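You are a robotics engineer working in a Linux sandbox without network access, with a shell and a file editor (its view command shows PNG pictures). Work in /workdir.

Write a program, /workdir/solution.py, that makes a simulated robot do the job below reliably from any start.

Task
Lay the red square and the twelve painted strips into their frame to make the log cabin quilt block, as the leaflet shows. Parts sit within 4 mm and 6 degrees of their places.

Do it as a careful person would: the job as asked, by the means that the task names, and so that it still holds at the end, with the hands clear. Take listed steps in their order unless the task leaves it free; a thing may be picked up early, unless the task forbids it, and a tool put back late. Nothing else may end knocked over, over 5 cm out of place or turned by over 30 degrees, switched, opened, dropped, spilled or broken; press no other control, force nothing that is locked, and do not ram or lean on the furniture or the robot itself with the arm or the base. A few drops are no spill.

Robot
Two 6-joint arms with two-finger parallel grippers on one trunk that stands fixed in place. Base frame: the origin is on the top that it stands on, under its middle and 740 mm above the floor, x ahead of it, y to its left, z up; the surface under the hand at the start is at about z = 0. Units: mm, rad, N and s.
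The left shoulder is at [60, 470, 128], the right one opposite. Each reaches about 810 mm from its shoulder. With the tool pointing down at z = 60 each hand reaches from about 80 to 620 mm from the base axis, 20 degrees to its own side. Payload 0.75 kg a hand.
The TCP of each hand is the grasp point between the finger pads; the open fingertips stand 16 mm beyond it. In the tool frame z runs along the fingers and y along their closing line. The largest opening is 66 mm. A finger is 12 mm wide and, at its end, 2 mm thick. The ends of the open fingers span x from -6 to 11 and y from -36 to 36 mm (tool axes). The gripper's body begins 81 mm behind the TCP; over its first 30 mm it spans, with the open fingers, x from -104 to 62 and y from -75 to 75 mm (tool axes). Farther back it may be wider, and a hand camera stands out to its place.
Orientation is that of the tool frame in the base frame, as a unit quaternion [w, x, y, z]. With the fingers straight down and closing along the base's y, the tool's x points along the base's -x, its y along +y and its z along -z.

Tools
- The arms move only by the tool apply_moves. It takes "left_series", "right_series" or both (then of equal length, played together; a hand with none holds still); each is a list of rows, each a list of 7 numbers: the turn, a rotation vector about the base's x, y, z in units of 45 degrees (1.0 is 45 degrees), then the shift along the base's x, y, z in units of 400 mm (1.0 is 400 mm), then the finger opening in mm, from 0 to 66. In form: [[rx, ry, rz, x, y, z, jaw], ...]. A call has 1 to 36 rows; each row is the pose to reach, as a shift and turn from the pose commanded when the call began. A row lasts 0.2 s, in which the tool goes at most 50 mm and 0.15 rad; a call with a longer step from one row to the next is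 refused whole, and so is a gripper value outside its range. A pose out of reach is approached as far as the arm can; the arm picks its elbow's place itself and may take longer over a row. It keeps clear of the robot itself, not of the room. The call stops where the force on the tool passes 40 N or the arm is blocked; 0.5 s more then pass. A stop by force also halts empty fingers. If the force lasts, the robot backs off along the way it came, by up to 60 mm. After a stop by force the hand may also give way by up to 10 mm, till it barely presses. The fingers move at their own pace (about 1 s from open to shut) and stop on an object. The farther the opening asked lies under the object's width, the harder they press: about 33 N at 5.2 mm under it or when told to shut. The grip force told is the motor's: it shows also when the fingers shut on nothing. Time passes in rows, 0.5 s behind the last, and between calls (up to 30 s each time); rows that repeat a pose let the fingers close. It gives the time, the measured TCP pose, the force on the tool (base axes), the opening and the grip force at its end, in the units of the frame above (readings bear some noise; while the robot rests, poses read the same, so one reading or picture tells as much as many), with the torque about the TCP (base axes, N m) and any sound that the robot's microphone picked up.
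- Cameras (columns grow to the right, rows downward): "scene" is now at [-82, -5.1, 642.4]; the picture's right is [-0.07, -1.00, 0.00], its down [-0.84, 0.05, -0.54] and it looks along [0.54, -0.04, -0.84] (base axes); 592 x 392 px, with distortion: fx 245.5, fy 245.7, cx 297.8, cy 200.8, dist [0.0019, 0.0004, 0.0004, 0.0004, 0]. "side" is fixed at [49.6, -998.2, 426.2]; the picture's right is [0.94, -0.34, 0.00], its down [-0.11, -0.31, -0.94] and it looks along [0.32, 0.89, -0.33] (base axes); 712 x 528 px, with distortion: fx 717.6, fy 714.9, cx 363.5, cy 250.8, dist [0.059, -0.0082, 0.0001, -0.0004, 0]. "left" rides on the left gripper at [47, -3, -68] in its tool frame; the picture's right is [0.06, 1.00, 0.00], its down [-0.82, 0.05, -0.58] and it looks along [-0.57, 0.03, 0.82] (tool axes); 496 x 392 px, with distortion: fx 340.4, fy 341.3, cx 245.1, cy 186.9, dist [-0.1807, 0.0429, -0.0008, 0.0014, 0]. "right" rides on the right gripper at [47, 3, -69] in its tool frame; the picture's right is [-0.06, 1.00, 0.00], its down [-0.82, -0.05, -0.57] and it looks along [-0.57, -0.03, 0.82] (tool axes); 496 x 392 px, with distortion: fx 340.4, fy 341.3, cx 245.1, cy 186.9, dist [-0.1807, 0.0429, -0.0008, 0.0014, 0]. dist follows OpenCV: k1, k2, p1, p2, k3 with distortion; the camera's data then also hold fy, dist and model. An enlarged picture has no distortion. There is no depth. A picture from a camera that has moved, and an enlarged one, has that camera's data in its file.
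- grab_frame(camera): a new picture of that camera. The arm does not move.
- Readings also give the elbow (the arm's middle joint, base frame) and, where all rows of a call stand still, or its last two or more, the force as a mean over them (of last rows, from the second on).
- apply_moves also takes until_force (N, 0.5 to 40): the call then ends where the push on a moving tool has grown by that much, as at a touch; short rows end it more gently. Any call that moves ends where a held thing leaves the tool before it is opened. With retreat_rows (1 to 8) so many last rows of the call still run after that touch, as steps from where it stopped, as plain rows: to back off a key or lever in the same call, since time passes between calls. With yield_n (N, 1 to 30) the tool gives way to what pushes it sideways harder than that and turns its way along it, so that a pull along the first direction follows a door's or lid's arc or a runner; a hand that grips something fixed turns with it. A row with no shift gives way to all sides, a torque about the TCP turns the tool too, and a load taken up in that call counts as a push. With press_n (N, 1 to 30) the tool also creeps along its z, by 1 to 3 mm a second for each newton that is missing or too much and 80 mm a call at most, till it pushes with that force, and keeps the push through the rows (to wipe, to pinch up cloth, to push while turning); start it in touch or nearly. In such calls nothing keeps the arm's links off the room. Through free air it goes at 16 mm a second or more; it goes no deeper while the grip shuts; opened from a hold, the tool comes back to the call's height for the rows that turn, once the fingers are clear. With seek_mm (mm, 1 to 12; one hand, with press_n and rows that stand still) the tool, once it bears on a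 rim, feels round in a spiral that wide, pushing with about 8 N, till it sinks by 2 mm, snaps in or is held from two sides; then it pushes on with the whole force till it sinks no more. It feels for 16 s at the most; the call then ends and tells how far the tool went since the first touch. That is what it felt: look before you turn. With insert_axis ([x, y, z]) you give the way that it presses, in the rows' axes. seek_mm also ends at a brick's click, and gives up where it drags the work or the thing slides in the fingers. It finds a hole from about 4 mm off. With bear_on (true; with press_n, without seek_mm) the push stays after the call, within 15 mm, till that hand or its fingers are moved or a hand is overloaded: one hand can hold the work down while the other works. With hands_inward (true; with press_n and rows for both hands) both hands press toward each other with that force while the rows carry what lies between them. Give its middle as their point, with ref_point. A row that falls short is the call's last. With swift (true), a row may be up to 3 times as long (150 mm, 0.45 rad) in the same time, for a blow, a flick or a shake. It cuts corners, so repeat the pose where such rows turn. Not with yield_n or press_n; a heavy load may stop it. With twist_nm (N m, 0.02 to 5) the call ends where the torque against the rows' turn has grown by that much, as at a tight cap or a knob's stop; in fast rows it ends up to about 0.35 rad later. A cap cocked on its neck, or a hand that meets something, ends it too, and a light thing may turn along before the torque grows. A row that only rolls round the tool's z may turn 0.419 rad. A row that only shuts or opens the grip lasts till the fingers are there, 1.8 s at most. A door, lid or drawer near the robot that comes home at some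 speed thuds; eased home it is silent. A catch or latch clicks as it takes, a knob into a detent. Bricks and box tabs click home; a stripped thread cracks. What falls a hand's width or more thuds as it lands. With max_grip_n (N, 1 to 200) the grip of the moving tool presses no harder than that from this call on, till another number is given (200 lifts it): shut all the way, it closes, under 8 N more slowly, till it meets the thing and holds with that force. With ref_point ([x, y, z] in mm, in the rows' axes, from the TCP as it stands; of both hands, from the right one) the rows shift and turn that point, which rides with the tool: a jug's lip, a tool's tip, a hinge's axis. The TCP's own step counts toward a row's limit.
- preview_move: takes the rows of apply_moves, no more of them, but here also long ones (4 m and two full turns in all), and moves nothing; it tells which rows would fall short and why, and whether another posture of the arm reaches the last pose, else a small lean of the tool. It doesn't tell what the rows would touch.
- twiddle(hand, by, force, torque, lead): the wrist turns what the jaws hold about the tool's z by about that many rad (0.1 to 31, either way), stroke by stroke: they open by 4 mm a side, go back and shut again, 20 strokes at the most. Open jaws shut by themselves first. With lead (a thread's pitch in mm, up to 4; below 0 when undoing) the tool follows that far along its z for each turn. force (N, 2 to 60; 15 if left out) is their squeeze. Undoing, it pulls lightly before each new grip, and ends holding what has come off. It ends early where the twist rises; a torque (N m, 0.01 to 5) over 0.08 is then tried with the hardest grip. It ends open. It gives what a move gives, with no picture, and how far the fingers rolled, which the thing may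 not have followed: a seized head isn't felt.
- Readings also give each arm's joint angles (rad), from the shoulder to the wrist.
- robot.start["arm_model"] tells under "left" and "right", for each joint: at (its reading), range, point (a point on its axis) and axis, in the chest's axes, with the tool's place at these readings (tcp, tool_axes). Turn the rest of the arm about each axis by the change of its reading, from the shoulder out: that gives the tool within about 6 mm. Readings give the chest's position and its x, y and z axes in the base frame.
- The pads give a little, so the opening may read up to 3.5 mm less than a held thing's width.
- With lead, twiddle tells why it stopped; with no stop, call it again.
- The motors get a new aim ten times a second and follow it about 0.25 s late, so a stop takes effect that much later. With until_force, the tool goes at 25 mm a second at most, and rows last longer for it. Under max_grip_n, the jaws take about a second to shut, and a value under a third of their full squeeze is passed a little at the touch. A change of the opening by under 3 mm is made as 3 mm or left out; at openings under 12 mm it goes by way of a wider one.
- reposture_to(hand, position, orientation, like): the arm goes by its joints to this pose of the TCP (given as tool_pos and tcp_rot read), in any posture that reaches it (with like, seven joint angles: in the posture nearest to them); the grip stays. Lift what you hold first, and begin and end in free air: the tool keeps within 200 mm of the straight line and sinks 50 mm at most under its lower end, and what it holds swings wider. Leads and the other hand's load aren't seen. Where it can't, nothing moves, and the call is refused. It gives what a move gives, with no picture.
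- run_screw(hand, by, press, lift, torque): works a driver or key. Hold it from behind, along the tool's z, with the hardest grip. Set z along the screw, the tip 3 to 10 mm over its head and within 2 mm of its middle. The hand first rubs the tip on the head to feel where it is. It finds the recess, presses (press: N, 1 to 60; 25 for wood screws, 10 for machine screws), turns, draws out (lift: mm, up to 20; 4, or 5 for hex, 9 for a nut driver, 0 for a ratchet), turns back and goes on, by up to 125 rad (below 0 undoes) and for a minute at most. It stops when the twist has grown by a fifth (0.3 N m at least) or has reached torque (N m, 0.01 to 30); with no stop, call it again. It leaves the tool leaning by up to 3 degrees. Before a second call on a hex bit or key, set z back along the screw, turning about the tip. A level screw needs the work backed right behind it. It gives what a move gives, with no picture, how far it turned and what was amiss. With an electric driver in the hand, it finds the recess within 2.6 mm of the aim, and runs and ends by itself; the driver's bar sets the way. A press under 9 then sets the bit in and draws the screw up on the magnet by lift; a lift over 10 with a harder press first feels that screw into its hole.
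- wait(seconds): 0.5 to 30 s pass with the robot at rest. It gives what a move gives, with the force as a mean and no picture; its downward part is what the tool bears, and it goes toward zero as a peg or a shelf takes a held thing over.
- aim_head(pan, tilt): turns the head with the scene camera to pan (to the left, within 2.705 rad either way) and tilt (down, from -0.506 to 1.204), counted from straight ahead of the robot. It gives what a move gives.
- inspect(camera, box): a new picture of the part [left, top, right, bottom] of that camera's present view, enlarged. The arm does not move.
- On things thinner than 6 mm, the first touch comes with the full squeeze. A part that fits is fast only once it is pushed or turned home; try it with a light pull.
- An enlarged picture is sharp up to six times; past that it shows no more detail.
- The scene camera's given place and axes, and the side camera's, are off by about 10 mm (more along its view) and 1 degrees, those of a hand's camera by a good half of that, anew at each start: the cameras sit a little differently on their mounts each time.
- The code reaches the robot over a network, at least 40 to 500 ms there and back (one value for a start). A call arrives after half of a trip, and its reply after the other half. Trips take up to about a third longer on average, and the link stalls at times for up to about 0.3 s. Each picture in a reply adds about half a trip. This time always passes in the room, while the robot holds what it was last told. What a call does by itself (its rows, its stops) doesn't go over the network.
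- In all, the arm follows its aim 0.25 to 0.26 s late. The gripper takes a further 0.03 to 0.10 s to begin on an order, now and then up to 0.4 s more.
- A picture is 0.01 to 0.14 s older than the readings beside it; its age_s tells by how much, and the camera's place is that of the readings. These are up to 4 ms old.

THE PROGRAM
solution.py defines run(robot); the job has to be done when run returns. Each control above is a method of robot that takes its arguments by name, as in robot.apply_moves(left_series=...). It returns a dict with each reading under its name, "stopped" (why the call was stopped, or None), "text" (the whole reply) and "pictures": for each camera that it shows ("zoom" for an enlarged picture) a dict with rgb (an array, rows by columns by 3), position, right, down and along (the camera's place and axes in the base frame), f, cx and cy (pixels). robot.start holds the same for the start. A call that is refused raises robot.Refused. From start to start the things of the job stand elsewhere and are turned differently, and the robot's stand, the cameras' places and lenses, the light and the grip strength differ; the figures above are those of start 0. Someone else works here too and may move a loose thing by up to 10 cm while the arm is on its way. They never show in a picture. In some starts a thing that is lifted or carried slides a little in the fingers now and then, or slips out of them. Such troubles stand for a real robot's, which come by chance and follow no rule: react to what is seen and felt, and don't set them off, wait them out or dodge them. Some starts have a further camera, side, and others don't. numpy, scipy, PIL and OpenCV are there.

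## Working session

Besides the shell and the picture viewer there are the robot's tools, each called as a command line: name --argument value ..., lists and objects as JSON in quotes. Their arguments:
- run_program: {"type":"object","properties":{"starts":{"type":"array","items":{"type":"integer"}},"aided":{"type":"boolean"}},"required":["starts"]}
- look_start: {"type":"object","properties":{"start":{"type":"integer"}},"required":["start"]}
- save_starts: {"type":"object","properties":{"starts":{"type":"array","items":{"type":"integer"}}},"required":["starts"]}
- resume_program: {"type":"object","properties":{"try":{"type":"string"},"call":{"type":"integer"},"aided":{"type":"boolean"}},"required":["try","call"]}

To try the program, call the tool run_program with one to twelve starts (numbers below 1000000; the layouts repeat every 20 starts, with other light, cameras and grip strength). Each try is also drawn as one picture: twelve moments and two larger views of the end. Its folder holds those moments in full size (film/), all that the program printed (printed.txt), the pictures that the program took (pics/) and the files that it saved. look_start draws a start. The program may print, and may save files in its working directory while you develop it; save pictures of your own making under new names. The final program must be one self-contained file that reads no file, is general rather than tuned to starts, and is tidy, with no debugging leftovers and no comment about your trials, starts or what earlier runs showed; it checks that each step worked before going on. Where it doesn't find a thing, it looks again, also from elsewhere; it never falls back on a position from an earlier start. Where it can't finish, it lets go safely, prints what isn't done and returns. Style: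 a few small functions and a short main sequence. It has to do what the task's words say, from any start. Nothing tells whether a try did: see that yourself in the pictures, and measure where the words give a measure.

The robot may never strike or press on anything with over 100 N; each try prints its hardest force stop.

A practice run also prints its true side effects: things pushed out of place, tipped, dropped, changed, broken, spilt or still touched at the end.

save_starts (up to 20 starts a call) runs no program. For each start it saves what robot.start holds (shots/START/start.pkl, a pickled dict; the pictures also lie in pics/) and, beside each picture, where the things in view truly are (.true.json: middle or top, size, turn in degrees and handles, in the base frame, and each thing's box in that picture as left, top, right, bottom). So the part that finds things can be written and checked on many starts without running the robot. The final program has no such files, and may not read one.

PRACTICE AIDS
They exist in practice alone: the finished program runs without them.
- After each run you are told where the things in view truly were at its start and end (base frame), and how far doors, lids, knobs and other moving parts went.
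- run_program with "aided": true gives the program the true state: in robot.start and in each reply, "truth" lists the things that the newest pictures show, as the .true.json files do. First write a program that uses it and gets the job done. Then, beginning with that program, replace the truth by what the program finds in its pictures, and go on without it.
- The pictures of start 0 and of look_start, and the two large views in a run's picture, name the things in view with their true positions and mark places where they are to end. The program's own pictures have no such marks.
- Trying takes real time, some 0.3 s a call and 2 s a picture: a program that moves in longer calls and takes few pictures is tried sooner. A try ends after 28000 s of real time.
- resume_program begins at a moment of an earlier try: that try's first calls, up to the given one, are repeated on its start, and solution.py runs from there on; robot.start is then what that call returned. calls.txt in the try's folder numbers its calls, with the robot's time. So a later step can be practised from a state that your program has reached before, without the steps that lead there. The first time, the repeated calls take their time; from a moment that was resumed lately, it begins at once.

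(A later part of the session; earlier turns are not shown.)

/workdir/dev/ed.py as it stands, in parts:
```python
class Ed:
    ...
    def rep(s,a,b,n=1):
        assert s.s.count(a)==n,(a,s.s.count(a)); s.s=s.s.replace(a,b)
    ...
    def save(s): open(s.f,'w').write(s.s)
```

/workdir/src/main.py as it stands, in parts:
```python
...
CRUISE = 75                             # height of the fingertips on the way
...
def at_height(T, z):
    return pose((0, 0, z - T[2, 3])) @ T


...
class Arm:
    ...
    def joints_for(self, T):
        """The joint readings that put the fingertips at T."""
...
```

```bash
cd /workdir; sed -n 400,800p src/main.py
```

```text
def search(views, thing, others):
    """Lays the thing's shape on its colour as seen from above; yields the likeliest flat poses."""
    level = FLOOR + 5 if thing.colour == BROWN else BOARD + (THICK if thing.colour == CREAM else THICK / 2)
    grid = np.moveaxis(np.mgrid[-30:660:2, -710:610:2, level:level + 1][..., 0], 0, -1)
    paint = np.zeros(grid.shape[:2], np.float32)
    for view in views:
        uv = view.project(grid)
        hits = view.inside(uv) & (view.labels(uv) == thing.colour)
        hits[hits] = first_hit([t for t in others if t.colour == thing.colour], view.T[:3, 3], grid[hits])[0] < 0
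        paint[hits] = 1
    paint, scores = cv2.GaussianBlur(paint, (0, 0), 2), []
    angles = np.arange(0, 90 if thing.colour in (RED, BROWN) else 180, 4) * DEG - np.pi / 4
    for angle in angles:
        shape = np.zeros((171, 171), np.float32)
        for solid in thing.solids:
            corners = apply(spin(angle), solid.corners)[:, 1::-1] / 2 + 85
            cv2.fillConvexPoly(shape, cv2.convexHull(corners.round().astype(np.int32)), 1)
        halo = cv2.dilate(shape, np.ones((15, 15))) - cv2.dilate(shape, np.ones((9, 9)))
        scores.append(cv2.filter2D(paint, -1, shape / shape.sum() - halo / halo.sum(), borderType=cv2.BORDER_CONSTANT))
    best, turn = np.max(scores, 0), np.argmax(scores, 0)
    best[:35] = best[-35:] = best[:, :35] = best[:, -35:] = 0
    for _ in range(5):
        _, score, _, (j, i) = cv2.minMaxLoc(best)
        if score > .25:
            yield pose(grid[i, j], (0, 0, angles[turn[i, j]]))
        cv2.circle(best, (j, i), 20, 0, -1)


def oddness(view, piece, ground, others):
    """How unlikely a pose is: on the table with board all round its low end, or tilted with nothing to lean on."""
    axes, size = piece.stance()
    ring = apply(piece.T @ axes, (size / 2 + (15, 15, 0)) * list(product(np.linspace(-1, 1, 9), (-1, 1), [-1])))
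    label, inside = view.labels(view.project(ring)), view.inside(view.project(ring))
    low = inside & (label != BLACK) & (ring[:, 2] < ring[:, 2].min() + 5)
    board = (label[low] == GREY).sum() / max(1, low.sum())
    tilted = abs(piece.T[2, :3]).max() < np.cos(1.5 * DEG)
    leans = (ground == TABLE and GREY in label[inside]) or any(t.contains(piece.bulk(piece.T, 4)) for t in others)
    return {TABLE: .3 * board ** 2, BOARD: .06 * (board < .15), FLOOR: 0}[ground] + .2 * (tilted and not leans)


def settled(view, piece, ground, others):
    """The piece's pose slid along the line of sight until it rests on the ground or on other things."""
    ray, lowest = piece.T[:3, 3] - view.T[:3, 3], piece.corners()[:, 2].min() - .3
    levels = sorted({ground, ground + THICK, FLOOR + RIM, FLOOR + THICK})
    poses = [moved(piece.T, np.r_[ray * (z - lowest) / ray[2], 0, 0, 0]) for z in levels]
    return next((T for T in poses if not any(t.contains(piece.bulk(T, -3.5)) for t in others)), poses[0])


def pin_down(view, piece, others, reach):
    """Finds how a piece lies near its supposed pose: flat, on edge or tilted. The frame is first of the others.

    Returns how sure that is; 0 if it is not there.
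    """
    flat = pose(piece.T[:3, 3], (0, 0, heading(piece.T)))
    tipped = np.arctan2(2 * BOARD, piece.size[0]) / DEG         # over the board's edge
    tilts = [(90, 0, 0, .05), (0, tipped, 1, .05), (0, -tipped, 1, .05)]
    tilts += [(*tilt, 8, 0) for tilt in ((25, 0), (-25, 0), (0, 20), (0, -20), (60, 0), (-60, 0), (0, 90))]
    guesses = [(flat, 0, .18), (piece.T, 8, .02)]               # pose, freedom to tilt, and bonus for being likely
    guesses += [(flat @ pose(turn=(roll * DEG, pitch * DEG, 0)), free, bonus) for roll, pitch, free, bonus in tilts]
    grounds = [FLOOR] if abs(apply(inv(others[0].T), flat[:3, 3])[:2]).max() < 95 else [BOARD, TABLE]
    vague = np.clip(np.linalg.norm(flat[:3, 3] - view.T[:3, 3]) / 600, .5, 1)
    best = 0, 0, piece.T, piece.slack
    for guess, free, bonus in guesses:
        for piece.T, ground in product([guess], grounds):
            piece.T, piece.slack = settled(view, piece, ground, others), slack(8, 8, free, free)
            fit(view, [piece], (reach, reach / 2, 4, 2.5, 2.5), others)
            piece.T, piece.slack = settled(view, piece, ground, others), slack(3, 3, 0, free / 4)
            fit(view, [piece], (2.5,), others)
            score = piece.match + vague * bonus - oddness(view, piece, ground, others)
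            if piece.match > .6 and piece.seen > 15 and score > best[0]:
                best = score, piece.match, piece.T, piece.slack
        if best[0] > .99:
            break
    score, piece.match, piece.T, piece.slack = best
    return score


# ---------------------------------------------------------------- arms

def squared(hold):
    """A piece's pose in the hand once the fingers have squared and centred it."""
    axis = hold[:3, abs(hold[1, :3]).argmax()]
    return moved(hold, np.r_[0, -hold[1, 3], 0, np.cross(axis * np.sign(axis[1]), (0, 1, 0))])


class Arm:
    """An arm that is moved by its true fingertip pose: it makes up for joint friction and calibrates itself."""

    JOINTS = [0, 1, 3, 4, 5, 6]
    FINEST = np.array([1.6, 2.2, 3, 1.5, 1.5, 4]) / 1000        # the least step worth asking of a joint
    WEIGHTS = np.array([1, 1, 1, 120, 120, 120])                # shifts against turns
    BODY = np.array(list(product((-108, -25, 60), (-75, 0, 75), (-98, -128))))

    def __init__(self, robot, hand):
        self.robot, self.hand, self.side = robot, hand, 1 if hand == 'left' else -1
        model, chest = robot.start['arm_model'][hand], np.array(robot.start['chest position'])
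        self.zero, axes, self.limits, points = (np.array(model[k])[self.JOINTS] for k in ('at', 'axis', 'range', 'point'))
        self.axes, self.points = unit(axes), points + chest
        self.tool = pose(model['tcp'] + chest, cv2.Rodrigues(np.transpose(model['tool_axes']))[0])
        self.read(robot.start)
        self.bias, self.way, self.aim = np.zeros(6), np.zeros(6), self.q - self.lag(self.q, 0)
        self.jaw, self.held, self.hold, self.parked = 66, None, None, False
        self.offsets, self.base, self.tip, self.fix = np.zeros(6), np.eye(4), pose((3.5, 0, 17)), np.zeros(6)
        self.doubt = np.diag(np.r_[np.full(6, .04), slack(10, 1, 3, .3), slack(2, .5, 2, .5)] ** 2)
        self.mount = self.grey = None

    def meet_camera(self, frame):
        """Measures the camera's colour cast on the board, and from the fingers' outline where it sits."""
        view = View(self.robot.grab_frame(camera=self.hand)['pictures'][self.hand], frame=frame)
        view.T = inv(self.where()) @ view.T
        fit(view, [make_fingers(self.width)], (45, 25, 12, 6, 3, 2.5), camera=np.diag(slack(8, .3, 8, .3) ** 2))
        self.mount, self.grey = view.T, view.grey

    def forward(self, q):
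        """The tool's pose at these joint angles, and its Jacobian."""
        T, axes, points = np.eye(4), [], []
        for axis, point, angle in zip(self.axes, self.points, q - self.zero):
            axes.append(T[:3, :3] @ axis)
            points.append(apply(T, point))
            turn = pose(turn=axis * angle)
            turn[:3, 3] = point - apply(turn, point)
            T = T @ turn
        T = T @ self.tool
        return T, np.c_[np.cross(axes, T[:3, 3] - points), axes].T

    def inverse(self, goal, q):
        for _ in range(15):
            T, J = self.forward(q)
            step = np.linalg.solve(J, between(T, goal))
            q = q + step / max(1, abs(step).max() / .4)
            q[2] = max(q[2], .1)
            if abs(step).max() < 1e-4:
                break
        return q

    def nearest(self, goal, plain):
        """Joint angles near the plain ones that reach the goal as well as the arm can."""
        q = plain
        for _ in range(4):
            T, J = self.forward(q)
            A, b = np.r_[J * self.WEIGHTS[:, None], 50 * np.eye(6)], np.r_[between(T, goal) * self.WEIGHTS, 50 * (plain - q)]
            q = q + np.linalg.lstsq(A, b, rcond=None)[0]
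            q[2] = max(q[2], min(plain[2], .25))
        return q

    def where(self):
        """The true pose of the fingertips."""
        return moved(self.base @ self.forward(self.q + self.offsets)[0] @ self.tip, self.fix)

    def joints_for(self, T):
        """The joint readings that put the fingertips at T."""
        goal = inv(self.base) @ moved(T, -self.fix) @ inv(self.tip)
        x, y, _ = goal[:3, 3] - self.points[0]
        waist = -self.side * np.arctan2(y, x)
        roll = waist + self.side * np.arctan2(-T[0, 1], T[1, 1])
        q = self.inverse(goal, np.array([waist, .3, 1.2, 0, 1.5, roll])) - self.offsets
        q[5] = (q[5] + np.pi) % (2 * np.pi) - np.pi
        return q

    def strain(self, T):
        """How awkward it is to work at T and above it; infinite out of reach or where the gripper's body has no room."""
        body = apply(T, self.BODY)
        if (body[:, 0] > BACK + .7 * body[:, 2]).any() or body[:, 2].min() < 20:
            return np.inf
        if np.hypot(*body.T[:2]).min() < 50 or np.hypot(*(body - self.points[0]).T[:2]).min() < 115:
            return np.inf
        if np.linalg.norm(apply(T, np.array([0, 0, -217])) - self.points[1]) > 610:
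            return np.inf
        low, high = self.joints_for(T), self.joints_for(at_height(T, CRUISE))
        if low[2] < .4 or high[2] < .25 or low[4] < .4 or (abs(low - self.limits.mean(1)) > np.ptp(self.limits, axis=1) / 2 - .15).any():
            return np.inf
        return 8 * max(0, .7 - low[2]) + .1 * abs(low[5])

    def lag(self, q, way):
        """How far weight and friction keep the joints from their aims when they arrive at q, turning this way."""
        sag = .042 * np.linalg.norm((self.forward(q)[0][:3, 3] - self.points[1])[:2])
        return (np.array([0, sag, 8.5, 0, 1, 0]) - way * np.array([6.2, 4.5 + .4 * sag, 7, 2.5, 2.2, 5])) / 1000

    def read(self, reply):
        w, *xyz = reply[self.hand + '_tcp_rot']
        T = pose(reply[self.hand + '_tool_pos'], unit(np.array(xyz)) * 2 * np.arctan2(np.linalg.norm(xyz), w))
        self.q = self.inverse(T, np.array(reply[self.hand + '_joint angles'])[self.JOINTS])
        self.width, self.borne = reply[self.hand + '_width'], reply[self.hand + '_wrist_force'][2]

    def play(self, aims):
        """Sends joint aims as rows; a stop is a setback."""
        poses = [self.forward(self.aim)[0]]
        for aim in aims:
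            step = between(poses[-1], self.forward(aim)[0])
            count = int(max(np.linalg.norm(step[:3]) / 48, np.linalg.norm(step[3:]) / .144)) + 1
            poses += [moved(poses[-1], step * k / count) for k in range(1, count + 1)]
        for first in range(0, len(poses) - 1, 36):
            steps = [between(poses[first], T) for T in poses[first + 1:first + 37]]
            rows = [np.r_[step[3:] / (45 * DEG), step[:3] / 400, self.jaw].tolist() for step in steps]
            reply = self.robot.apply_moves(**{self.hand + '_series': rows})
            self.read(reply)
            if reply['stopped']:
                break
        self.aim = aims[-1]
        if reply['stopped'] or abs(self.q - self.aim).max() > .12:
            self.aim = self.q - self.lag(self.q, 0)
            raise Setback(f'the {self.hand} arm stopped: {reply["stopped"] or "it fell short"}')

    def line_to(self, goal):
        """Joint angles along a line with a soft start and end. It bends where the held piece would swing low or far."""
        (start, J), end, change = self.forward(self.q), self.forward(goal)[0], goal - self.q
        length, turn = np.linalg.norm((end - start)[:3, 3]), max(np.linalg.norm(J[3:] @ change), .7 * abs(change).max())
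        count, path = int(max(length / 27, turn / .08, np.sqrt(length / 2))) + 2, [self.q]
        load = apply(self.tip, self.held.corners(self.hold) if self.held else np.array([(0, -36, 0), (0, 36, 0)]))
        ends = np.array([apply(start, load), apply(end, load)])
        low, far = ends[..., 2].min(1), max(BACK, ends[..., 0].max())
        for share in (1 - np.cos(np.linspace(0, np.pi, count + 1)[1:])) / 2:
            plain = self.q + share * change
            T = self.forward(plain)[0]
            T[:3, 3] = (start + share * (end - start))[:3, 3]
            x, _, z = apply(T, load).T
            T[:3, 3] += min(0, far - x.max()), 0, max(0, np.interp(share, (0, 1), low) - z.min())
            path.append(self.nearest(T, plain))

    def step_to(self, goal):
        """One move, with each joint's aim led by its lag; the wrist makes up for joints that stay."""
        J = self.forward(goal)[1] * self.WEIGHTS[:, None]
        rest = np.where(abs(goal - self.q) < self.FINEST, goal - self.q, 0)
        goal = goal - rest
        goal[3:5] += np.linalg.lstsq(J[:, 3:5], J @ rest, rcond=None)[0]
        path = self.line_to(goal)
        apart = abs(goal - path) > self.FINEST
        active, last = apart.any(0), len(path) - 1 - apart[::-1].argmax(0)
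        way = np.where(active, np.sign(goal - path[last, range(6)]), self.way)
        self.bias, self.way = self.bias * np.where((way == self.way) & (abs(goal - path[0]) < .03), 1, .3), way
        aims = np.where(active, [q - self.lag(q, way) - self.bias for q in path[1:]], self.aim)
        self.play([*aims, aims[-1]])
        self.bias = np.clip(self.bias + active * .6 * (self.q - goal), -.012, .012)

    def move(self, T, within=None):
        """Goes to T; with a tolerance, which grows with each try, corrects until it is that near. Returns what is left."""
        goal, self.parked = self.joints_for(T), False
        if goal[2] + self.offsets[2] < .15:
            raise Setback(f'the {self.hand} arm does not reach that far')
        for growth in np.arange(1, 3, .3):
            self.step_to(goal)
            error = between(self.where(), T)
            if not within or self.borne > 10 or np.linalg.norm(error * (1, 1, 1, 40, 40, 60)) < within * growth:
                break
        return error[:3]

    def set_jaw(self, opening):
        self.jaw = opening
        self.play([self.aim] * 2)

    def above(self, T):
        """The pose at cruising height over T, drawn back as far as it takes to keep the elbow bent."""
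        back = unit((self.points[0] - T[:3, 3]) * (1, 1, 0))
        poses = [pose(back * mm) @ at_height(T, CRUISE) for mm in range(0, 60, 3)]
        return next((T for T in poses if self.joints_for(T)[2] > .33), poses[-1])

    def rise(self):
        if self.where()[2, 3] < CRUISE - 10:
            self.move(self.above(self.where()))

    def park(self):
        """Goes out of the way, where a move to a given pose also tells what the motors aim at."""
        if self.parked:
            return
        spot = pose((280, 470 * self.side, 220), (0, np.pi, 0))
        self.rise()
        self.move(spot)
        self.read(self.robot.reposture_to(hand=self.hand, position=spot[:3, 3].tolist(), orientation=[0, 0, 1, 0],
                                          like=np.insert(self.q, 2, 0).tolist()))
        self.aim, self.bias, self.parked = self.inverse(spot, self.q), np.zeros(6), True

    def view(self):
        view = View(self.robot.grab_frame(camera=self.hand)['pictures'][self.hand], self.grey)
        view.T = self.where() @ self.mount
        view.hide(make_fingers(self.width, 65, self.where()))
        return view

    def overhead(self, piece, tool):
        """A pose above the tool's, as far back as it takes for the hand camera to see the piece's near end."""
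        T, back = self.above(tool), pose(15 * unit(tool[:3, 0] * (1, 1, 0)))
        while True:
            _, down, ahead = apply(inv(T @ self.mount), piece.corners()).T
            if (down / ahead).min() > -.45 or self.strain(back @ T) == np.inf:
                return T
            T = back @ T

    def measure_hold(self, view):
        """Finds how the held piece sits in the fingers, and hides it in the picture."""
        piece = Thing(self.held.name, self.held.colour, self.held.solids, gripped=True)
        for swung in (0, 15, -15, 30, -30):
            piece.T, piece.slack = self.where() @ pose(turn=(0, swung * DEG, 0)) @ self.hold, slack(.6, 1, 3, 3)
            fit(view, [piece], (25, 12, 6, 3, 2.5))
            if piece.match > .55:
                view.hide(piece)
                self.hold = squared(inv(self.where()) @ piece.T)
                return
        raise Setback(f'the {piece.name} is not well in hand')

    def sensitivity(self):
        """How the camera's pose changes with the joint offsets, the base and the tip."""
        def shifted(point):
            return np.block([[np.eye(3), np.cross(point - camera, np.eye(3)).T], [np.zeros((3, 3)), np.eye(3)]])

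        tip, (tool, J) = self.where(), self.forward(self.q + self.offsets)
        camera = (tip @ self.mount)[:3, 3]
        return np.c_[shifted(tool[:3, 3]) @ J, shifted(np.zeros(3)), shifted(tip[:3, 3]) @ np.kron(np.eye(2), tip[:3, :3])]

    def sight(self, view, things):
        """Fits the picture to the things and learns from it where the arm truly is (a Kalman update)."""
        self.fix, G = np.zeros(6), self.sensitivity()
        prior = G @ self.doubt @ G.T + np.diag(slack(.6, .25, .6, .25) ** 2)
        view.T = expected = self.where() @ self.mount
        if np.trace(prior[:3, :3]) > 15 ** 2:
            swing(view, things)
        things = [thing for thing in things if view.shows(thing)]
        if not things:
            return False
        before = [thing.T for thing in things]
        left = fit(view, things, (18, 10, 6, 4, 2.5, 2.5), camera=prior)
        for thing, T in zip(things, before):
            if thing.match < .5:
                thing.T = T
        if sum(thing.seen for thing in things if thing.match > .6) < 40:
            view.T = expected
            return False
        gain = self.doubt @ G.T @ np.linalg.inv(prior)
        change = gain @ between(expected, view.T)
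        self.doubt = self.doubt - gain @ (prior - left) @ gain.T
        self.offsets = self.offsets + change[:6]
        self.base, self.tip = pose(change[6:9], change[9:12]) @ self.base, self.tip @ pose(change[12:15], change[15:])
        self.fix = between(self.where(), view.T @ inv(self.mount))
        return True


# ---------------------------------------------------------------- the job

def grips(piece):
    """Ways to take a piece, the best first: their cost and the fingertips' pose on it before and after they shut."""
    axes, size = piece.stance()
    options = []
    for lean, roll, share in product((0, 10, -10, 20, -20, 30, -30), (0, 12, -12, 24, -24), (0, .15, -.15, .3, -.3)):
        height = size[2] / 2 - DEPTH + 2 * abs(np.sin(lean * DEG)) - abs(roll) / 16
        spot, tool = axes @ pose((share * size[0], 0, height)), pose(turn=(0, np.pi + lean * DEG, 0))
        cost = (lean / 13) ** 2 + (share / .18) ** 2 + abs(roll) / 1.5
        options.append((cost, spot @ pose(turn=(roll * DEG, 0, 0)) @ tool, spot @ tool))
    return sorted(options, key=lambda option: option[0])


def best_view(views, T):
    return min(views, key=lambda view: np.linalg.norm(view.project(T[:3, 3]) / view.size - .5))


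class Scene:
    """Where the frame and the pieces are, as the scene camera tells."""

    def __init__(self, robot):
        self.robot, self.frame, self.pieces = robot, make_frame(), make_pieces()
        self.overview = self.fix = None

    def things(self, but=None):
        return [t for t in [self.frame] + self.pieces if t.T is not None and t is not but]

    def zoom(self, middle, half):
        """An enlarged picture of a part of the table."""
        if self.overview is None:
            self.robot.aim_head(pan=-.12, tilt=.95)
            self.overview = View(self.robot.grab_frame(camera='scene')['pictures']['scene'])
        uv = self.overview.project(np.add((*middle, BOARD), list(product((-half, half), (-half, half), [0]))))
        box = np.r_[np.maximum(uv.min(0), 0), np.minimum(uv.max(0), self.overview.size)].astype(int).tolist()
        view = View(self.robot.inspect(camera='scene', box=box)['pictures']['zoom'], self.overview.grey)
        if self.fix is not None:
            view.T = self.fix @ view.T
        return view

    def find_frame(self, views):
        """Finds the frame; the first time, its known size also sets the scene camera right."""
        frame, first = self.frame, self.fix is None
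        T = next(search(views, frame, []), None)
        if T is None:
            raise Setback('the frame is not in sight')
        view, frame.T, frame.slack = best_view(views, T), at_height(T, FLOOR), slack(30, 5)
        given = view.T
        fit(view, [frame], (10, 6, 4, 2.5, 2.5), camera=first * np.diag(slack(8, .6, 8, .6) ** 2))
        if frame.match < .45:
            raise Setback('the frame is not clear')
        if first:
            self.fix, view.T = view.T @ inv(given), given
            for view in views:
                view.T = self.fix @ view.T
        frame.slack = slack(.5, .2)

    def find(self, piece, views):
        """Looks for a piece all over these pictures. Returns how sure that is; one that is not seen gets no pose."""
        best, others = (0, None), self.things(piece)
        for piece.T in search(views, piece, others):
            best = max(best, (pin_down(best_view(views, piece.T), piece, others, 10), piece.T), key=lambda found: found[0])
            if best[0] > 1.08:
                break
        piece.T, piece.slack = best[1], slack(3, 3)
```

```bash
cd /workdir; sed -n 800,1200p src/main.py
```

```text
        piece.T, piece.slack = best[1], slack(3, 3)
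        return best[0]

    def find_pieces(self, views):
        """Finds the pieces that are not laid; those of one colour are tried in both orders."""
        loose = [piece for piece in self.pieces if not piece.laid]
        for piece in loose:
            piece.T = None
        for colour in {piece.colour for piece in loose}:
            results = []
            for order in permutations(piece for piece in loose if piece.colour == colour):
                for piece in order:
                    piece.T = None
                results.append((sum(self.find(piece, views) for piece in order), [(piece, piece.T) for piece in order]))
            for piece, piece.T in max(results, key=lambda result: result[0])[1]:
                piece.laid = self.sits(piece)

    def survey(self):
        views = [self.zoom((350, y), 250) for y in (280, -50, -380)]
        self.find_frame(views)
        self.check_block()
        self.find_pieces(views)

    def check_block(self):
        """Measures the frame and the pieces in it; those that are far from their places no longer count as laid."""
        view, block = self.zoom(self.frame.T[:2, 3], 135), [piece for piece in self.pieces if piece.laid]
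        self.frame.slack = slack(3, 1)
        for piece in block:
            piece.T, piece.slack = self.frame.T @ piece.place, slack(3, 2)
        fit(view, [self.frame] + block, (20, 12, 6, 4, 2.5, 2.5))
        self.frame.slack = slack(.5, .2)
        if self.frame.match < .6:
            raise Setback('the frame has moved')
        for piece in reversed(block):
            if piece.match < .7 and not pin_down(view, piece, self.things(piece), 20):
                self.find(piece, [view])
            piece.laid, piece.slack = self.sits(piece), slack(.7, .5)

    def misfit(self, piece):
        """The shift and the turn that part a piece from its place."""
        steps = [between(np.eye(4), inv(self.frame.T @ piece.place) @ piece.T @ turn) for turn in piece.turns()]
        return min(steps, key=lambda step: np.linalg.norm(step[3:]))

    def in_place(self, piece, mm, degrees):
        return piece.T is not None and (np.linalg.norm(self.misfit(piece).reshape(2, 3), axis=1) < (mm, degrees * DEG)).all()

    def sits(self, piece):
        """Whether a piece is near enough to its place for a nudge, and does not lean on the block."""
        return self.in_place(piece, 12, 30) and self.misfit(piece)[3] > -10 * DEG

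    def bulge(self):
        """How far the block stands out beyond its outline at the worst, and that spot of the outline, with y outward."""
        block, worst = [piece for piece in self.pieces if piece.laid], (0, None)
        for k, piece in product(range(4), block):
            side = spin(k * np.pi / 2)
            edge = max(p.corners(inv(side) @ p.place)[:, 1].max() for p in block)
            x, y, z = piece.corners(inv(self.frame.T @ side) @ piece.T).T
            out = np.maximum(y - edge + (y > edge - 3) * (z < THICK - 1) * z / 2, 0)
            if out.max() > worst[0]:
                along = .3 * x.mean() + .7 * np.average(x, weights=out)
                worst = out.max(), self.frame.T @ side @ pose((along, edge, RIM + 2.5))
        return worst


class Job:
    """The steps of the work."""

    def __init__(self, robot):
        self.scene, self.arms = Scene(robot), [Arm(robot, 'right'), Arm(robot, 'left')]
        self.frame, self.lost, self.nudges = self.scene.frame, True, 0

    def use(self, arm=None):
        for other in self.arms:
            if other is not arm:
                other.park()

    def look(self, arm):
        """Takes a picture with the hand camera and measures the held piece, the arm and what lies round."""
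        view = arm.view()
        if arm.held:
            arm.measure_hold(view)
        arm.sight(view, self.scene.things(arm.held))
        return view

    def look_at_block(self, arm):
        view = self.look(arm)
        block = [t for t in self.scene.things(arm.held) if (t is self.frame or t.laid) and view.shows(t)]
        if sum(t.seen for t in block) < .35 * sum(t.sought for t in block):
            raise Setback('the frame has moved')

    def watch(self, arm, target, turn=0):
        """Looks at a point of the table from well above."""
        way = target[:2] - arm.points[0, :2]
        spot = arm.points[0, :2] + unit(way) * np.clip(np.linalg.norm(way) - 60, 200, 490)
        self.use(arm)
        arm.rise()
        arm.jaw = 66
        arm.move(pose((*spot, 160), (0, 0, np.arctan2(way[1], way[0]) + turn)) @ pose(turn=(0, np.pi, 0)))
        if arm.mount is None:
            arm.meet_camera(self.frame)
        return self.look(arm)

    def calibrate(self, arm):
        for target, turn in ((self.frame.T[:3, 3], 0), (np.array([400, 280 * arm.side - 50]), 1.5), (self.frame.T[:3, 3], -1)):
            self.watch(arm, target, turn * arm.side)

    def seek(self, piece):
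        """Looks for a missing piece again with the scene camera, then with the hand cameras."""
        self.use()
        self.scene.survey()
        for arm, (x, y) in product(self.arms, ((450, 400), (450, 220), (400, 0), (150, 150))):
            if piece.T is None:
                self.scene.find(piece, [self.watch(arm, np.array([x, y * arm.side]))])
        if piece.T is None:
            raise Setback(f'the {piece.name} is not in sight')

    def crowding(self, piece, tool):
        """How badly the open fingers at this pose would meet the ground or other things."""
        half = piece.stance()[1][1] / 2
        X = apply(tool, np.array(list(product((-7, 0, 7), (-half - 12, -half - 6, half + 6, half + 12), (0, -8)))))
        inside = any(thing.contains(X) for thing in self.scene.things(piece))
        return 6 * inside + 2 * max(0, piece.corners()[:, 2].min() + 1 - X[:, 2].min())

    def plan(self, arm, piece, source, targets):
        """The cheapest way for this arm to carry the piece from source to a target: cost and the grip to take."""
        best = np.inf, None
        for (cost, grip, held), turn in product(grips(piece), piece.turns()):
            if cost < best[0] and (cost := cost + arm.strain(source @ turn @ grip)) < best[0]:
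                cost += min(arm.strain(T @ turn @ held) for T in targets)
                if cost < best[0] and (cost := cost + (source is piece.T and self.crowding(piece, source @ turn @ grip))) < best[0]:
                    best = cost, turn @ grip
        return best

    def places(self, piece):
        return [self.frame.T @ piece.place @ turn for turn in piece.turns()]

    def asides(self, arm, piece):
        """Free poses on the bare table: between the arms, or for a piece on edge so far tipped that it falls flat."""
        if piece.flat():
            spots = [pose((135, y, TABLE + THICK / 2), (0, 0, np.pi / 2)) for y in (0, 70, -70, 140, -140)]
        else:
            axes, size = piece.stance()
            way = np.sign(piece.T[:3, 2] @ (piece.T - self.frame.T)[:3, 3]) * arm.side
            height = TABLE + size[1:] @ (np.sin(50 * DEG), np.cos(50 * DEG)) / 2
            spots = [pose((80, y * arm.side, height), (arm.side * 50 * DEG, 0, 0)) @ spin((way < 0) * np.pi) @ axes.T
                     for y in (215, 255)]
        spot = min(spots, key=lambda T: any(t.contains(piece.bulk(T, 20)) for t in self.scene.things(piece)))
        return [spot @ turn for turn in piece.turns()] if piece.flat() else [spot]

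    def pick(self, arm, piece, grip):
        """Takes the piece, with a look from above and one from near."""
        self.use(arm)
        width = piece.stance()[1][1]
        for arm.jaw, near in ((66, False), (width + 14, True)):
            tool = piece.T @ grip
            arm.move(tool @ pose((0, 0, -DEPTH - 9)) if near else arm.overhead(piece, tool))
            view = self.look(arm)
            if not (near and piece.match > .8 or pin_down(view, piece, self.scene.things(piece), 25)):
                self.scene.find(piece, [self.watch(arm, tool[:3, 3])])
                return False
            piece.laid = self.scene.sits(piece)
            if piece.laid or np.linalg.norm(between(tool, piece.T @ grip) * (1, 1, 1, 60, 60, 60)) > (8 if near else 25):
                return False
            piece.slack = piece.slack / 4
        arm.move(piece.T @ grip, 1.5)
        arm.set_jaw(0)
        if not -4 < arm.width - width < 2:
            raise Setback(f'the fingers missed the {piece.name}')
        arm.held, arm.hold = piece, squared(inv(arm.where()) @ piece.T)
        arm.rise()
        return True

    def release(self, arm, play):
        piece = arm.held
        piece.T, piece.slack, arm.held = arm.where() @ arm.hold, slack(4, 3), None
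        arm.set_jaw(min(66, arm.width + 1.5 + 2 * play))
        arm.move(arm.where() @ pose((0, 0, -20)))
        arm.rise()

    def put_aside(self, arm, targets):
        tool = min((T @ inv(arm.hold) for T in targets), key=arm.strain)
        arm.move(arm.above(tool))
        arm.move(pose((0, 0, 12)) @ tool)
        arm.move(pose((0, 0, 1)) @ tool, 2.5)
        self.release(arm, 4)

    def lay(self, arm):
        """Lowers the held piece beside its place, slides it up to the block and lets it drop in.

        The outer strips have little room: they squeeze the block together, and are patted down afterwards.
        """
        piece = arm.held
        turn = min(piece.turns(), key=lambda turn: arm.strain(self.frame.T @ piece.place @ turn @ inv(arm.hold)))
        squeeze, along = {PINK: 1, PURPLE: 2}.get(piece.colour, 0), self.lengthwise(piece)

        def tool(out, up):
            return self.frame.T @ piece.place @ pose((along, out, up)) @ turn @ inv(arm.hold)

        def height():
            tips = apply(tool(0, 0), np.array([(-4.5, 0, 0), (4.5, 0, 0)]))
            return max(FLOOR + THICK + 2.1 - tips[:, 2].min(), (RIM + 2.5) * (squeeze > 0))

        if arm.strain(tool(0, 0)) == np.inf:
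            raise Setback(f'the {piece.name} has turned in the hand')
        gap = 6 * (piece.colour != RED)
        arm.move(arm.above(tool(gap, 0)))
        self.look_at_block(arm)
        arm.move(tool(gap, 20))
        self.look_at_block(arm)
        if piece.colour == RED:
            error = arm.move(tool(0, 2), 1)
        else:
            if height() > THICK - 2:
                raise Setback(f'the {piece.name} is held too low to be let go beside the block')
            if arm.move(tool(gap, height()), 1.6)[2] < -3:
                raise Setback(f'the {piece.name} came down on something')
            self.look(arm)
            error = arm.move(tool(-squeeze, height()), 1.1)
        if error[2] < -3:
            raise Setback(f'the {piece.name} rides on something')
        self.release(arm, 1.5)
        piece.laid, self.nudges = True, 0
        if squeeze:
            arm.jaw = 13
            arm.move(at_height(tool(0, 0), FLOOR + THICK - 2))

    def lengthwise(self, piece):
        """A strip that ends at one wall keeps a little away from it."""
        middle = (piece.place[:3, 3] @ piece.place[:3, 0])
        return -.7 * np.sign(round(middle)) if abs(middle) + piece.size[0] / 2 > 87 else 0

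    def bring(self, piece):
        """One carry: into the frame where an arm can do that with ease, else to where the other arm can."""
        plans = []
        for arm in self.arms:
            asides = self.asides(arm, piece)
            cost, grip = self.plan(arm, piece, piece.T, asides)
            if piece.flat():
                cost += 4 + min(self.plan(other, piece, asides[0], self.places(piece))[0] for other in self.arms)
                plans.append((*self.plan(arm, piece, piece.T, self.places(piece)), arm, None))
            plans.append((cost, grip, arm, asides))
        _, grip, arm, asides = min(plans, key=lambda plan: plan[0])
        if grip is None:
            raise Setback(f'the {piece.name} is out of reach')
        if not self.pick(arm, piece, grip):
            arm.rise()
        elif asides:
            self.put_aside(arm, asides)
        else:
            self.lay(arm)
            self.use()
            self.scene.check_block()

    def nudge(self, bulge, spot):
        """Pushes what stands out back to the block's outline with one fingertip; the other passes above the block."""
        options = []
        for arm, flip, lean in product(self.arms, (0, np.pi), np.array([0, 10, -10, 20, -20, 30, -30]) * DEG):
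            tool = pose((0, 0, 4.5 * abs(np.sin(lean))), (-10 * DEG, 0, 0)) @ pose((0, -33, 0), (0, 0, flip))
            tool = tool @ pose(turn=(0, np.pi + lean, 0))
            options.append((arm.strain(spot @ tool) + 10 * lean ** 2, arm, tool))
        cost, arm, tool = min(options, key=lambda option: option[0])
        self.nudges += 1
        if cost == np.inf:
            return
        self.use(arm)
        arm.jaw, start = 66, spot @ pose((0, bulge + 5, 0)) @ tool
        for above in (arm.above(start), pose((0, 0, 15)) @ start):
            arm.move(above)
            self.look_at_block(arm)
        arm.move(start, 1.6)
        arm.move(spot @ tool, 1.2)
        arm.move(spot @ pose((0, 5, 3)) @ tool)
        self.use()
        before, last = self.frame.T, [piece for piece in self.scene.pieces if piece.laid][-1]
        self.scene.check_block()
        if np.linalg.norm(between(before, self.frame.T)[:2]) > 4:      # it sticks: the last piece needs a close look
            last.laid, self.nudges = False, self.nudges + 2

    def let_go(self):
        """Puts down what the hands hold and takes them out of the way."""
        for arm in self.arms:
            if arm.held and arm.width > 10:
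                arm.rise()
                self.put_aside(arm, self.asides(arm, arm.held))
            elif arm.jaw == 0:
                arm.held = None
                arm.set_jaw(min(66, arm.width + 5))
        self.use()

    def step(self):
        """Does the next thing that is needed. Returns whether all is done."""
        if self.lost:
            self.let_go()
            self.scene.survey()
            self.lost = False
        for arm in self.arms:
            if arm.mount is None:
                self.calibrate(arm)
        bulge, spot = self.scene.bulge()
        piece = next((piece for piece in self.scene.pieces if not piece.laid), None)
        if bulge > 2.4 and self.nudges < 5:
            self.nudge(bulge, spot)
        elif piece is None:
            return True
        elif piece.T is None:
            self.seek(piece)
        else:
            self.bring(piece)
        return False


def run(robot):
    job = Job(robot)
    for _ in range(80):
        try:
            if job.step():
                break
        except (Setback, robot.Refused) as setback:
            print(setback)
            job.lost = True
    for _ in range(3):
        with suppress(Setback, robot.Refused):
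            job.let_go()
    undone = [piece.name for piece in job.scene.pieces if not job.scene.in_place(piece, 4, 6)]
    print('Not in place: ' + ', '.join(undone) if undone else 'The block is laid.')
```

```bash
cd /workdir/dev; cat s1.py; echo ------; cat s2.py; echo -----; cat ed.py; cat build.sh; ls; ls ../shots | head -50
```

```text
# smoke test of planner on true layouts
from dbg import *
import re,time
r=Replay('009_start0'); job=S.Job.__new__(S.Job); job.arms=[S.Arm(r,'right'),S.Arm(r,'left')]
for blk in open('all.txt').read().split('---')[1:]:
    L=blk.strip().split('\n'); job.scene=sc=S.Scene(r); job.frame=sc.frame; by={p.name.replace('red','center'):p for p in sc.pieces}; by['quilt block frame']=sc.frame
    for l in L[1:]:
        m=re.match(r'\s*(.*?) (\[.*?\]) (\[.*?\]) (\S+) (\d+)',l)
        if m and m[1] in by:
            c=eval(m[2]); yaw=float(m[4]); t=by[m[1]]
            t.T=S.pose((*c[:2],24),(0,0,((yaw+45)%90-45)*S.DEG)) if t is sc.frame else S.pose((*c[:2],c[2]-.5),(0,0,yaw*S.DEG))@S.pose(turn=(np.pi/2*(m[5]=='90'),0,0))
    out=[];t0=time.time()
    for p in sc.pieces:
        res=[]
        def pick(arm,piece,grip):
            res.append(f"{arm.hand[0]}{np.arcsin(grip[0,2])/S.DEG:.0f}/{np.arcsin(grip[1,2])/S.DEG:.0f}/{grip[0,3]:.0f}".replace('-0','0').replace('0/0/0','')); arm.held=piece; return True
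        def aside(arm,ts): p.T=S.pose((*ts[0][:2,3],7.5),(0,0,S.heading(ts[0])))
        def lay(arm): p.laid=True; p.T=sc.frame.T@p.place
        job.pick,job.put_aside,job.lay,job.use=pick,aside,lay,lambda:None; sc.check_block=lambda:None
        try:
            for k in range(4):
                if not p.laid: job.bring(p)
        except S.Setback as e: res.append('XXX')
        out.append('>'.join(res)+('' if p.laid else '!!'))
    print(L[0].split()[0],f'{time.time()-t0:.0f}s',' '.join(out))
------
from dbg import *
from itertools import product
R=Replay('014_start303'); job=S.Job(R); job.frame.T=S.pose((390,-90,24))
for p in []:
    if p.name not in ('red square','short cream strip','short blue strip','long purple strip'): continue
    out=[]
    for arm in job.arms:
        for yaw,flip in product((0,1.5),(1,-1)):
            p.T=S.pose((420,arm.side*200,24+11*(p.size[1]>30)),(0,0,yaw))@S.pose(turn=(flip*np.pi/2,0,0))
            out.append(job.plan(arm,p,p.T,job.asides(arm,p))[0])
        for y in (195,235):
            p.T=S.pose((80,arm.side*y,7.5)); out.append(min(job.plan(arm,p,p.T,job.places(p))[0],job.plan(arm,p,p.T,job.asides(arm,p))[0]))
        for y in (0,70,-70,140,-140):
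            p.T=S.pose((135,y,7.5),(0,0,np.pi/2)); out.append(job.plan(arm,p,p.T,job.places(p))[0])
    print(p.name,np.array(out).reshape(2,-1)); p.T=None
# carried piece along random paths
rng=np.random.default_rng(1); res=[]
for k in range(160):
    arm=job.arms[k%2]; p=job.scene.pieces[rng.integers(5,13)]; p.T=np.eye(4); g=S.grips(p); cost,grip,held=[o for o in g if np.allclose(o[1],o[2])][rng.integers(35)]
    def rnd():
        for _ in range(999):
            T=S.at_height(S.pose((rng.uniform(130,540),arm.side*rng.uniform(-200,540),0),(0,0,rng.uniform(-3.14,3.14)))@held,75)
            if arm.strain(S.at_height(T,25))<np.inf and p.corners(T@S.inv(held))[:,0].max()<585: return T
    A,B=rnd(),rnd(); arm.held,arm.hold=p,S.inv(held); arm.q=arm.joints_for(A); P=arm.line_to(arm.joints_for(B))
    X=np.array([p.corners(arm.forward(q)[0]@arm.tip@arm.hold) for q in P]); res.append((X[...,2].min(),X[...,0].max(),np.hypot(X[...,0],X[...,1]).min(),abs(np.diff(P,axis=0)).max()*10,abs(P[-1]-arm.joints_for(B)).max()*1e3))
print(np.percentile(res,[0,2,10,50,90,100],axis=0))
-----
class Ed:
    def __init__(s,f='/workdir/src/main.py'): s.f=f; s.s=open(f).read()
    def rep(s,a,b,n=1):
        assert s.s.count(a)==n,(a,s.s.count(a)); s.s=s.s.replace(a,b)
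    def cut(s,a,b,new):
        assert s.s.count(a)==1,(a,s.s.count(a))
        i=s.s.index(a); j=s.s.index(b,i) if b else len(s.s); s.s=s.s[:i]+new+s.s[j:]
    def save(s): open(s.f,'w').write(s.s)
cd /workdir; cat src/main.py dev/wrap.py > solution.py; python -c "import solution"
a1.py
a2.py
a3.py
arm1.py
build.sh
c1.py
c2.py
c3.py
c4.py
c5.py
col1.py
d1.py
d2.py
dbg.py
dump.py
e1.py
e2.py
e3.py
e4.py
ed.py
fitframe.py
h0.py
h1.py
h10.py
h11.py
h12.py
h2.py
h3.py
h4.py
h5.py
h6.py
h7.py
h8.py
h9.py
j0.py
j1.py
j2.py
j3.py
lg.sh
lib0.py
main_009.py
main_012.py
main_013.py
main_016.py
main_018.py
n1.py
p1.py
replay.py
res_005_start0.pkl
res_005_start13.pkl
s1.py
s2.py
sheet.py
sol009.py
t1.py
t2.py
t3.py
t4.py
t5.py
t6.py
t7.py
t8.py
t9.py
t_line.py
tr.py
v1.py
v2.py
vis0.py
wrap.py
0
1
10
11
12
13
14
15
16
17
18
19
2
3
4
5
6
7
8
9
```

```bash
cd /workdir/dev; cat dbg.py; cat wrap.py; time python s1.py
```

```text
import numpy as np, cv2, pickle, json, sys
from PIL import Image
sys.path[:0]=['/workdir','/workdir/dev']
import solution as S
from replay import *
np.set_printoptions(precision=1,suppress=True,linewidth=200)
PAL=np.array([(128,128,128),(255,0,0),(255,255,255),(0,200,180),(255,255,0),(0,60,255),(255,150,220),(140,0,220),(130,60,0),(0,0,0),(190,190,190)],np.uint8)
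def draw(view,things,s=2,others=(),reach=2.5):
    im=cv2.resize(np.clip(view.raw,0,255).astype(np.uint8),None,fx=s,fy=s,interpolation=cv2.INTER_CUBIC)
    things=[t for t in things if view.shows(t)]
    if things:
        owner,X,slope,off,w=S.find_edges(view,things,list(others),reach)
        if len(X):
            for p,o,ww in zip((view.project(X)+.5)*s-.5,off,w):
                cv2.circle(im,(int(round(p[0])),int(round(p[1]))),1 if s<3 else 2,(255,0,0) if ww==0 else (0,255,0) if abs(o)<1.2 else (255,0,255),-1)
    return im
def labels(view,s=2): return cv2.resize(PAL[view.label],None,fx=s,fy=s,interpolation=cv2.INTER_NEAREST)
def sheet(ims,cols,out='/workdir/pics/a.png',scale=1):
    h=max(i.shape[0] for i in ims); w=max(i.shape[1] for i in ims)
    W=np.zeros((h*((len(ims)+cols-1)//cols),w*cols,3),np.uint8)
    for k,i in enumerate(ims): W[h*(k//cols):h*(k//cols)+i.shape[0],w*(k%cols):w*(k%cols)+i.shape[1]]=i
    if scale!=1: W=cv2.resize(W,None,fx=scale,fy=scale,interpolation=cv2.INTER_AREA)
    Image.fromarray(W).save(out)


# ---- development wrapper
import pickle as _pk, time as _time, traceback as _tb
np.set_printoptions(precision=1, suppress=True, linewidth=200)
_D = np.array([1, 1, 1, DEG, DEG, DEG])
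class _Rec:
    def __init__(s, robot):
        s.robot, s.start, s.Refused, s.log, s.n, s.truth = robot, robot.start, robot.Refused, [], 0, {}
        s.t = 0
    def __getattr__(s, name):
        def call(**kw):
            r = getattr(s.robot, name)(**kw)
            s.n += 1
            s.t = r.get('t', s.t)
            for t in r.get('truth') or []: s.truth[t['name'].replace('center', 'red').replace('quilt block ', '')] = t
            c = {k: v for k, v in r.items() if k != 'pictures'}
            c['pictures'] = {k: {a: b for a, b in p.items() if a != 'rgb'} for k, p in (r.get('pictures') or {}).items()}
            s.log.append((name, kw, c))
            return r
        return call
_R = [None]
_L = []
def _say(*a): _L.append(' '.join((f'[{_R[0].n}] ' + ' '.join(map(str, a))).split()).replace('[ ', '['))
_print = print
def print(*a, **k):
    _say('!!', *a); _print(_L[-1])
def _hook(cls, name, after):
    old = getattr(cls, name)
    def new(self, *a, **k):
        n0 = _R[0].n
        out = old(self, *a, **k)
        after(self, out, _R[0].n - n0, *a, **k)
        return out
    setattr(cls, name, new)
def _sh(n): return ''.join(w[:1] if w in ('short', 'long') else w[:3] for w in n.split()[:2]) if 'strip' in n else n[:5]
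def _show(t): return f'{_sh(t.name)} ' + ('None' if t.T is None else f'{t.T[:3,3]} {heading(t.T)/DEG:.1f} tilt {np.arccos(min(1,abs(t.T[2,2])))/DEG:.0f} m{t.match:.2f}')
def _survey(job, out, n, *a, **k):
    for t in [job.frame] + [p for p in job.pieces if not p.laid]:
        tr = _R[0].truth.get(t.name)
        _say('  survey', _show(t), '' if tr is None or t.T is None else f'err {t.T[:3,3]-tr["centre"]}')
_hook(Scene, 'survey', _survey)
_old_sight = Arm.sight
def _sight(arm, view, things, *a, **k):
    arm.fix = np.zeros(6); T0 = arm.where()
    ok = _old_sight(arm, view, things, *a, **k)
    _say('  sight', arm.hand, ok, 'at', arm.where()[:3, 3], 'innov', between(T0, arm.where()) / _D, 'fix', arm.fix / _D,
         ' '.join(f'{_sh(t.name)}:{t.seen}/{t.match:.2f}' for t in things if view.shows(t)))
    if arm.held:
        g = inv(arm.hold)
        _say('    hold', g[:3, 3], 'rot', cv2.Rodrigues(arm.hold[:3, :3] @ (np.diag([-1, 1, -1.]) if arm.hold[1, 1] > 0 else np.diag([1, -1, -1.])))[0].ravel() / DEG, f'w {arm.width}')
    return ok
Arm.sight = _sight
_hook(Arm, 'move', lambda arm, out, n, T, within=None, tries=0, **k: within and _say('    move', arm.hand, T[:3, 3], 'n', n, 'err', between(T, arm.where()) / _D, f'F{arm.borne:.0f}'))
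_hook(Arm, 'set_jaw', lambda arm, out, n, o: _say('    jaw', o, arm.width))
def _pick(job, out, n, arm, piece, grip, *a):
    _say('PICKED' if out else 'REPLAN', arm.hand, _show(piece), 'grip', grip[:3, 3], f'lean {np.arcsin(grip[0,2])/DEG:.0f} roll {np.arcsin(grip[1,2])/DEG:.0f}', 'hold', out and inv(arm.hold)[:3, 3])
_hook(Job, 'pick', _pick)
def _true(sc, p):
    t, f = _R[0].truth.get(p.name), _R[0].truth.get('frame')
    if not t: return ''
    F = pose((*f['centre'][:2], 24), (0, 0, ((f['yaw'] + 45) % 90 - 45) * DEG))
    e = apply(inv(F @ p.place), np.array(t['centre'], float))
    return f"={e[0]:.0f},{e[1]:.0f}" + (f",z{e[2]:.0f}" if abs(e[2]) > 1 else '') + (f"t{t['tilt']}" if t['tilt'] > 1 else '')
def _blk(sc, out, n, *a, **k):
    def one(p):
        e = sc.misfit(p) / _D
        return f"{_sh(p.name)[:4].strip()}({e[0]:.1f},{e[1]:.1f},{e[5]:.0f}d" + (f",z{e[2]:.0f},r{e[3]:.0f},p{e[4]:.0f}" if abs(e[2:5]).max() > .5 else '') + f" m{p.match*100:.0f}){_true(sc, p)}"
    _say('BLOCK', _show(sc.frame), ' '.join(one(p) for p in sc.pieces if p.laid))
_hook(Scene, 'check_block', _blk)
_old_nudge = Job.nudge
def _nudge(job, b, spot):
    print('NUDGE', f'{b:.1f}', (inv(job.frame.T) @ spot)[:2, 3], (inv(job.frame.T) @ spot)[:2, 1].round())
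    _old_nudge(job, b, spot)
Job.nudge = _nudge
_run = run
def run(robot):
    _R[0] = rec = _Rec(robot)
    t0 = _time.process_time()
    try:
        _run(rec)
    except Exception:
        _print(_tb.format_exc()[-900:]); _say(_tb.format_exc())
    _say('cpu', _time.process_time() - t0)
    open('log.txt', 'w').write('\n'.join(_L) + '\n')
    if getattr(robot, 'replay', False) is not True:
        _pk.dump(dict(start=robot.start, log=rec.log), open('rec.pkl', 'wb'))Traceback (most recent call last):
  File "/workdir/dev/s1.py", line 5, in <module>
    for blk in open('all.txt').read().split('---')[1:]:
               ~~~~^^^^^^^^^^^
FileNotFoundError: [Errno 2] No such file or directory: 'all.txt'

real	0m0.533s
user	0m0.551s
sys	0m0.065s
```

```bash
cd /workdir; ls; time python dev/s1.py
```

```text
all.txt
dev
ds
log.txt
pics
runs
shots
solution.py
src
start0
0 10s l2 r l>r r r l1>r r l10/0/-16 r l>r r l-1 r
1 3s l r l r1 r l r-1 l r0/-90/0>r l r-1 l r
2 8s r r r-2 r r r2 r l-10/0/16 r l>r r l-1 r
3 10s r-2 r r r r l1>r r l10/0/-16 r l>r r l-1 r
4 10s r-1 r l>r r r l>r r l10/0/-16 r l>r r l-1 r
5 7s r0/-10/0 r r20/0/-10 r r r-2 r l10/0/-16 r r10/0/-20 r l-1 r
6 9s l0/-20/0 r r r r l10/0/-13>r r l10/0/-16 r l>r r l1 r
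7 15s r1 r l>r r r r2 r l>r r l>r r l20/0/-23 r
8 9s r0/20/0 r r r20/0/-10 r l>r r l10/0/-16 r l>r r l-1 r
9 8s r1 r l2 l1 r l>r r10/0/-16 l r l>r r-20/0/23 l r
10 8s l0/-20/0 r l>r r-1 r r-20/0/13 r l30/0/-16 r l>r r l1 r
11 13s r r l>r r r r-10/0/13 r l>r r l>r r l-20/0/23 r
12 7s r r l-2 r r l>r r l r l>r r-1 l r
13 9s l2 r r1 r1 r l>r r20/0/-16 l10/0/-16 r l>r r l-1 r
14 10s r r l>r r r l>r r l-2 r l>r r l1 r
15 11s r r l>r r r l-1>r r l10/0/-16 r l>r r l-1 r
16 7s l0/-20/0 r r r r l-2>r r l-1 r l>r r l r
17 4s l r l-1 l r l2 r1 l r l>r r10/0/-23 l r
18 8s r0/-20/0 r-30/0/7 l>r r r r r l10/0/-16 r l>r r l1 r
19 8s l-2 r r-1 r r r2 r l10/0/-16 r l2>r r l-1 r
real	2m53.652s
user	2m53.599s
sys	0m0.023s
```

```bash
cd /workdir/dev; cat > /tmp/e.py <<'E'
import sys; sys.path.insert(0,'/workdir/dev')
from ed import Ed
e=Ed()
e.rep("""    WEIGHTS = np.array([1, 1, 1, 120, 120, 120])                # shifts against turns
""","""    WEIGHTS = np.array([1, 1, 1, 120, 120, 120])                # shifts against turns
    STRETCHED, BENT = .25, .45                                  # the elbow at full reach, and safely short of it
""")
e.rep("q[2] = max(q[2], .1)","q[2] = max(q[2], self.STRETCHED)")
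e.rep("q[2] = max(q[2], min(plain[2], .25))","q[2] = max(q[2], min(plain[2], self.BENT))")
e.rep('''"""How awkward it is to work at T and above it; infinite out of reach or where the gripper's body has no room."""''',
      '''"""How awkward it is to work at T; infinite out of reach or where the gripper's body has no room."""''')
e.rep("""        low, high = self.joints_for(T), self.joints_for(at_height(T, CRUISE))
        if low[2] < .4 or high[2] < .25 or low[4] < .4 or (abs(low - self.limits.mean(1)) > np.ptp(self.limits, axis=1) / 2 - .15).any():
            return np.inf
        return 8 * max(0, .7 - low[2]) + .1 * abs(low[5])
""","""        q = self.joints_for(T)
        if q[2] < self.BENT or q[4] < .4 or (q < self.limits[:, 0] + .15).any() or (q > self.limits[:, 1] - .15).any():
            return np.inf
        return 8 * max(0, .8 - q[2]) + .1 * abs(q[5])
""")
e.rep("if goal[2] + self.offsets[2] < .15:","if min(goal[2], goal[2] + self.offsets[2]) < self.STRETCHED + .03:")
e.rep("self.joints_for(T)[2] > .33), poses[-1])","self.joints_for(T)[2] > self.BENT), poses[-1])")
e.save()
E
python /tmp/e.py; cd ..; sh dev/build.sh; time python dev/s1.py; cd dev; python s2.py
```

```text
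0 6s l>r r l>r r r l1>r r l2 r l>r r l1 r
1 2s l r l r1 r l r-1 l r0/-90/0>r l-1 r1 l r
2 5s r r r-2 r r r2 r l-2 r l>r r l1 r
3 6s r-2 r r r r l1>r r l2 r l>r r l1 r
4 7s r-1 r l>r r r l1>r r l2 r l>r r l1 r
5 5s r0/-10/0 r l>r r r r-2 r l2 r r10/0/-20 r l1 r
6 6s l>r r r r r l2>r r l2 r l>r r l-1 r
7 9s r1 r l>r r r r2 r l>r r l>r r l20/0/-23 r
8 6s l>r r r r20/0/-10 r l>r r l2 r l>r r l1 r
9 6s r1 r l2 l10/0/-10 r l>r r2 l r l>r r20/0/-23 l r
10 6s l>r r l>r r-1 r r-20/0/13 r l30/0/-16 r l>r r l1 r
11 10s r r l>r r r r-10/0/13 r l>r r l>r r l-20/0/23 r
12 6s r r l-20/0/10 r1 r l>r r l r l>r r-1 l r
13 7s l>r r r1 r1 r l>r r20/0/-16 l2 r l>r r l1 r
14 7s r r l>r r r l>r r l-20/0/16 r l>r r l10/0/-23 r
15 8s r r l>r r r l-1>r r l2 r l>r r l10/0/-23 r
16 5s l0/20/0 r r r r l-3 r l-1 r l>r r l-1 r
17 3s l r l1 l r l20/0/-13 r10/0/-16 l r l>r r10/0/-23 l r
18 6s r0/-20/0 r-30/0/7 l>r r r r-1 r l2 r l>r r l-1 r
19 6s l>r r r-1 r r r2 r l2 r l2>r r l1 r
[[-118.5  235.    64.7    0.5    0. ]
 [  28.7  269.1  107.1    0.6    0. ]
 [  62.9  313.1  145.2    0.7    0. ]
 [  65.4  447.3  262.4    1.1    0. ]
 [  66.1  556.4  458.1    1.6    0. ]
 [  66.4  581.5  623.9    1.8    0. ]]
real	2m2.056s
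user	1m58.950s
sys	0m0.070s
```

```bash
cd /workdir/dev; sed -i 's/and p.corners(T@S.inv(held))\[:,0\].max()<585: return T/and p.corners(T@S.inv(held))[:,0].max()<585: return arm.above(T)/' s2.py; sed -i 's/range(160)/range(400)/' s2.py; time python s2.py
```

```text
[[ 55.  223.6  70.1   0.5   0. ]
 [ 60.9 251.7 105.4   0.6   0. ]
 [ 63.1 312.2 145.5   0.7   0. ]
 [ 65.4 449.1 264.    1.1   0. ]
 [ 66.1 551.6 459.1   1.6   0. ]
 [ 66.4 582.6 623.9   1.8   0. ]]
real	0m17.155s
user	0m17.154s
sys	0m0.028s
```

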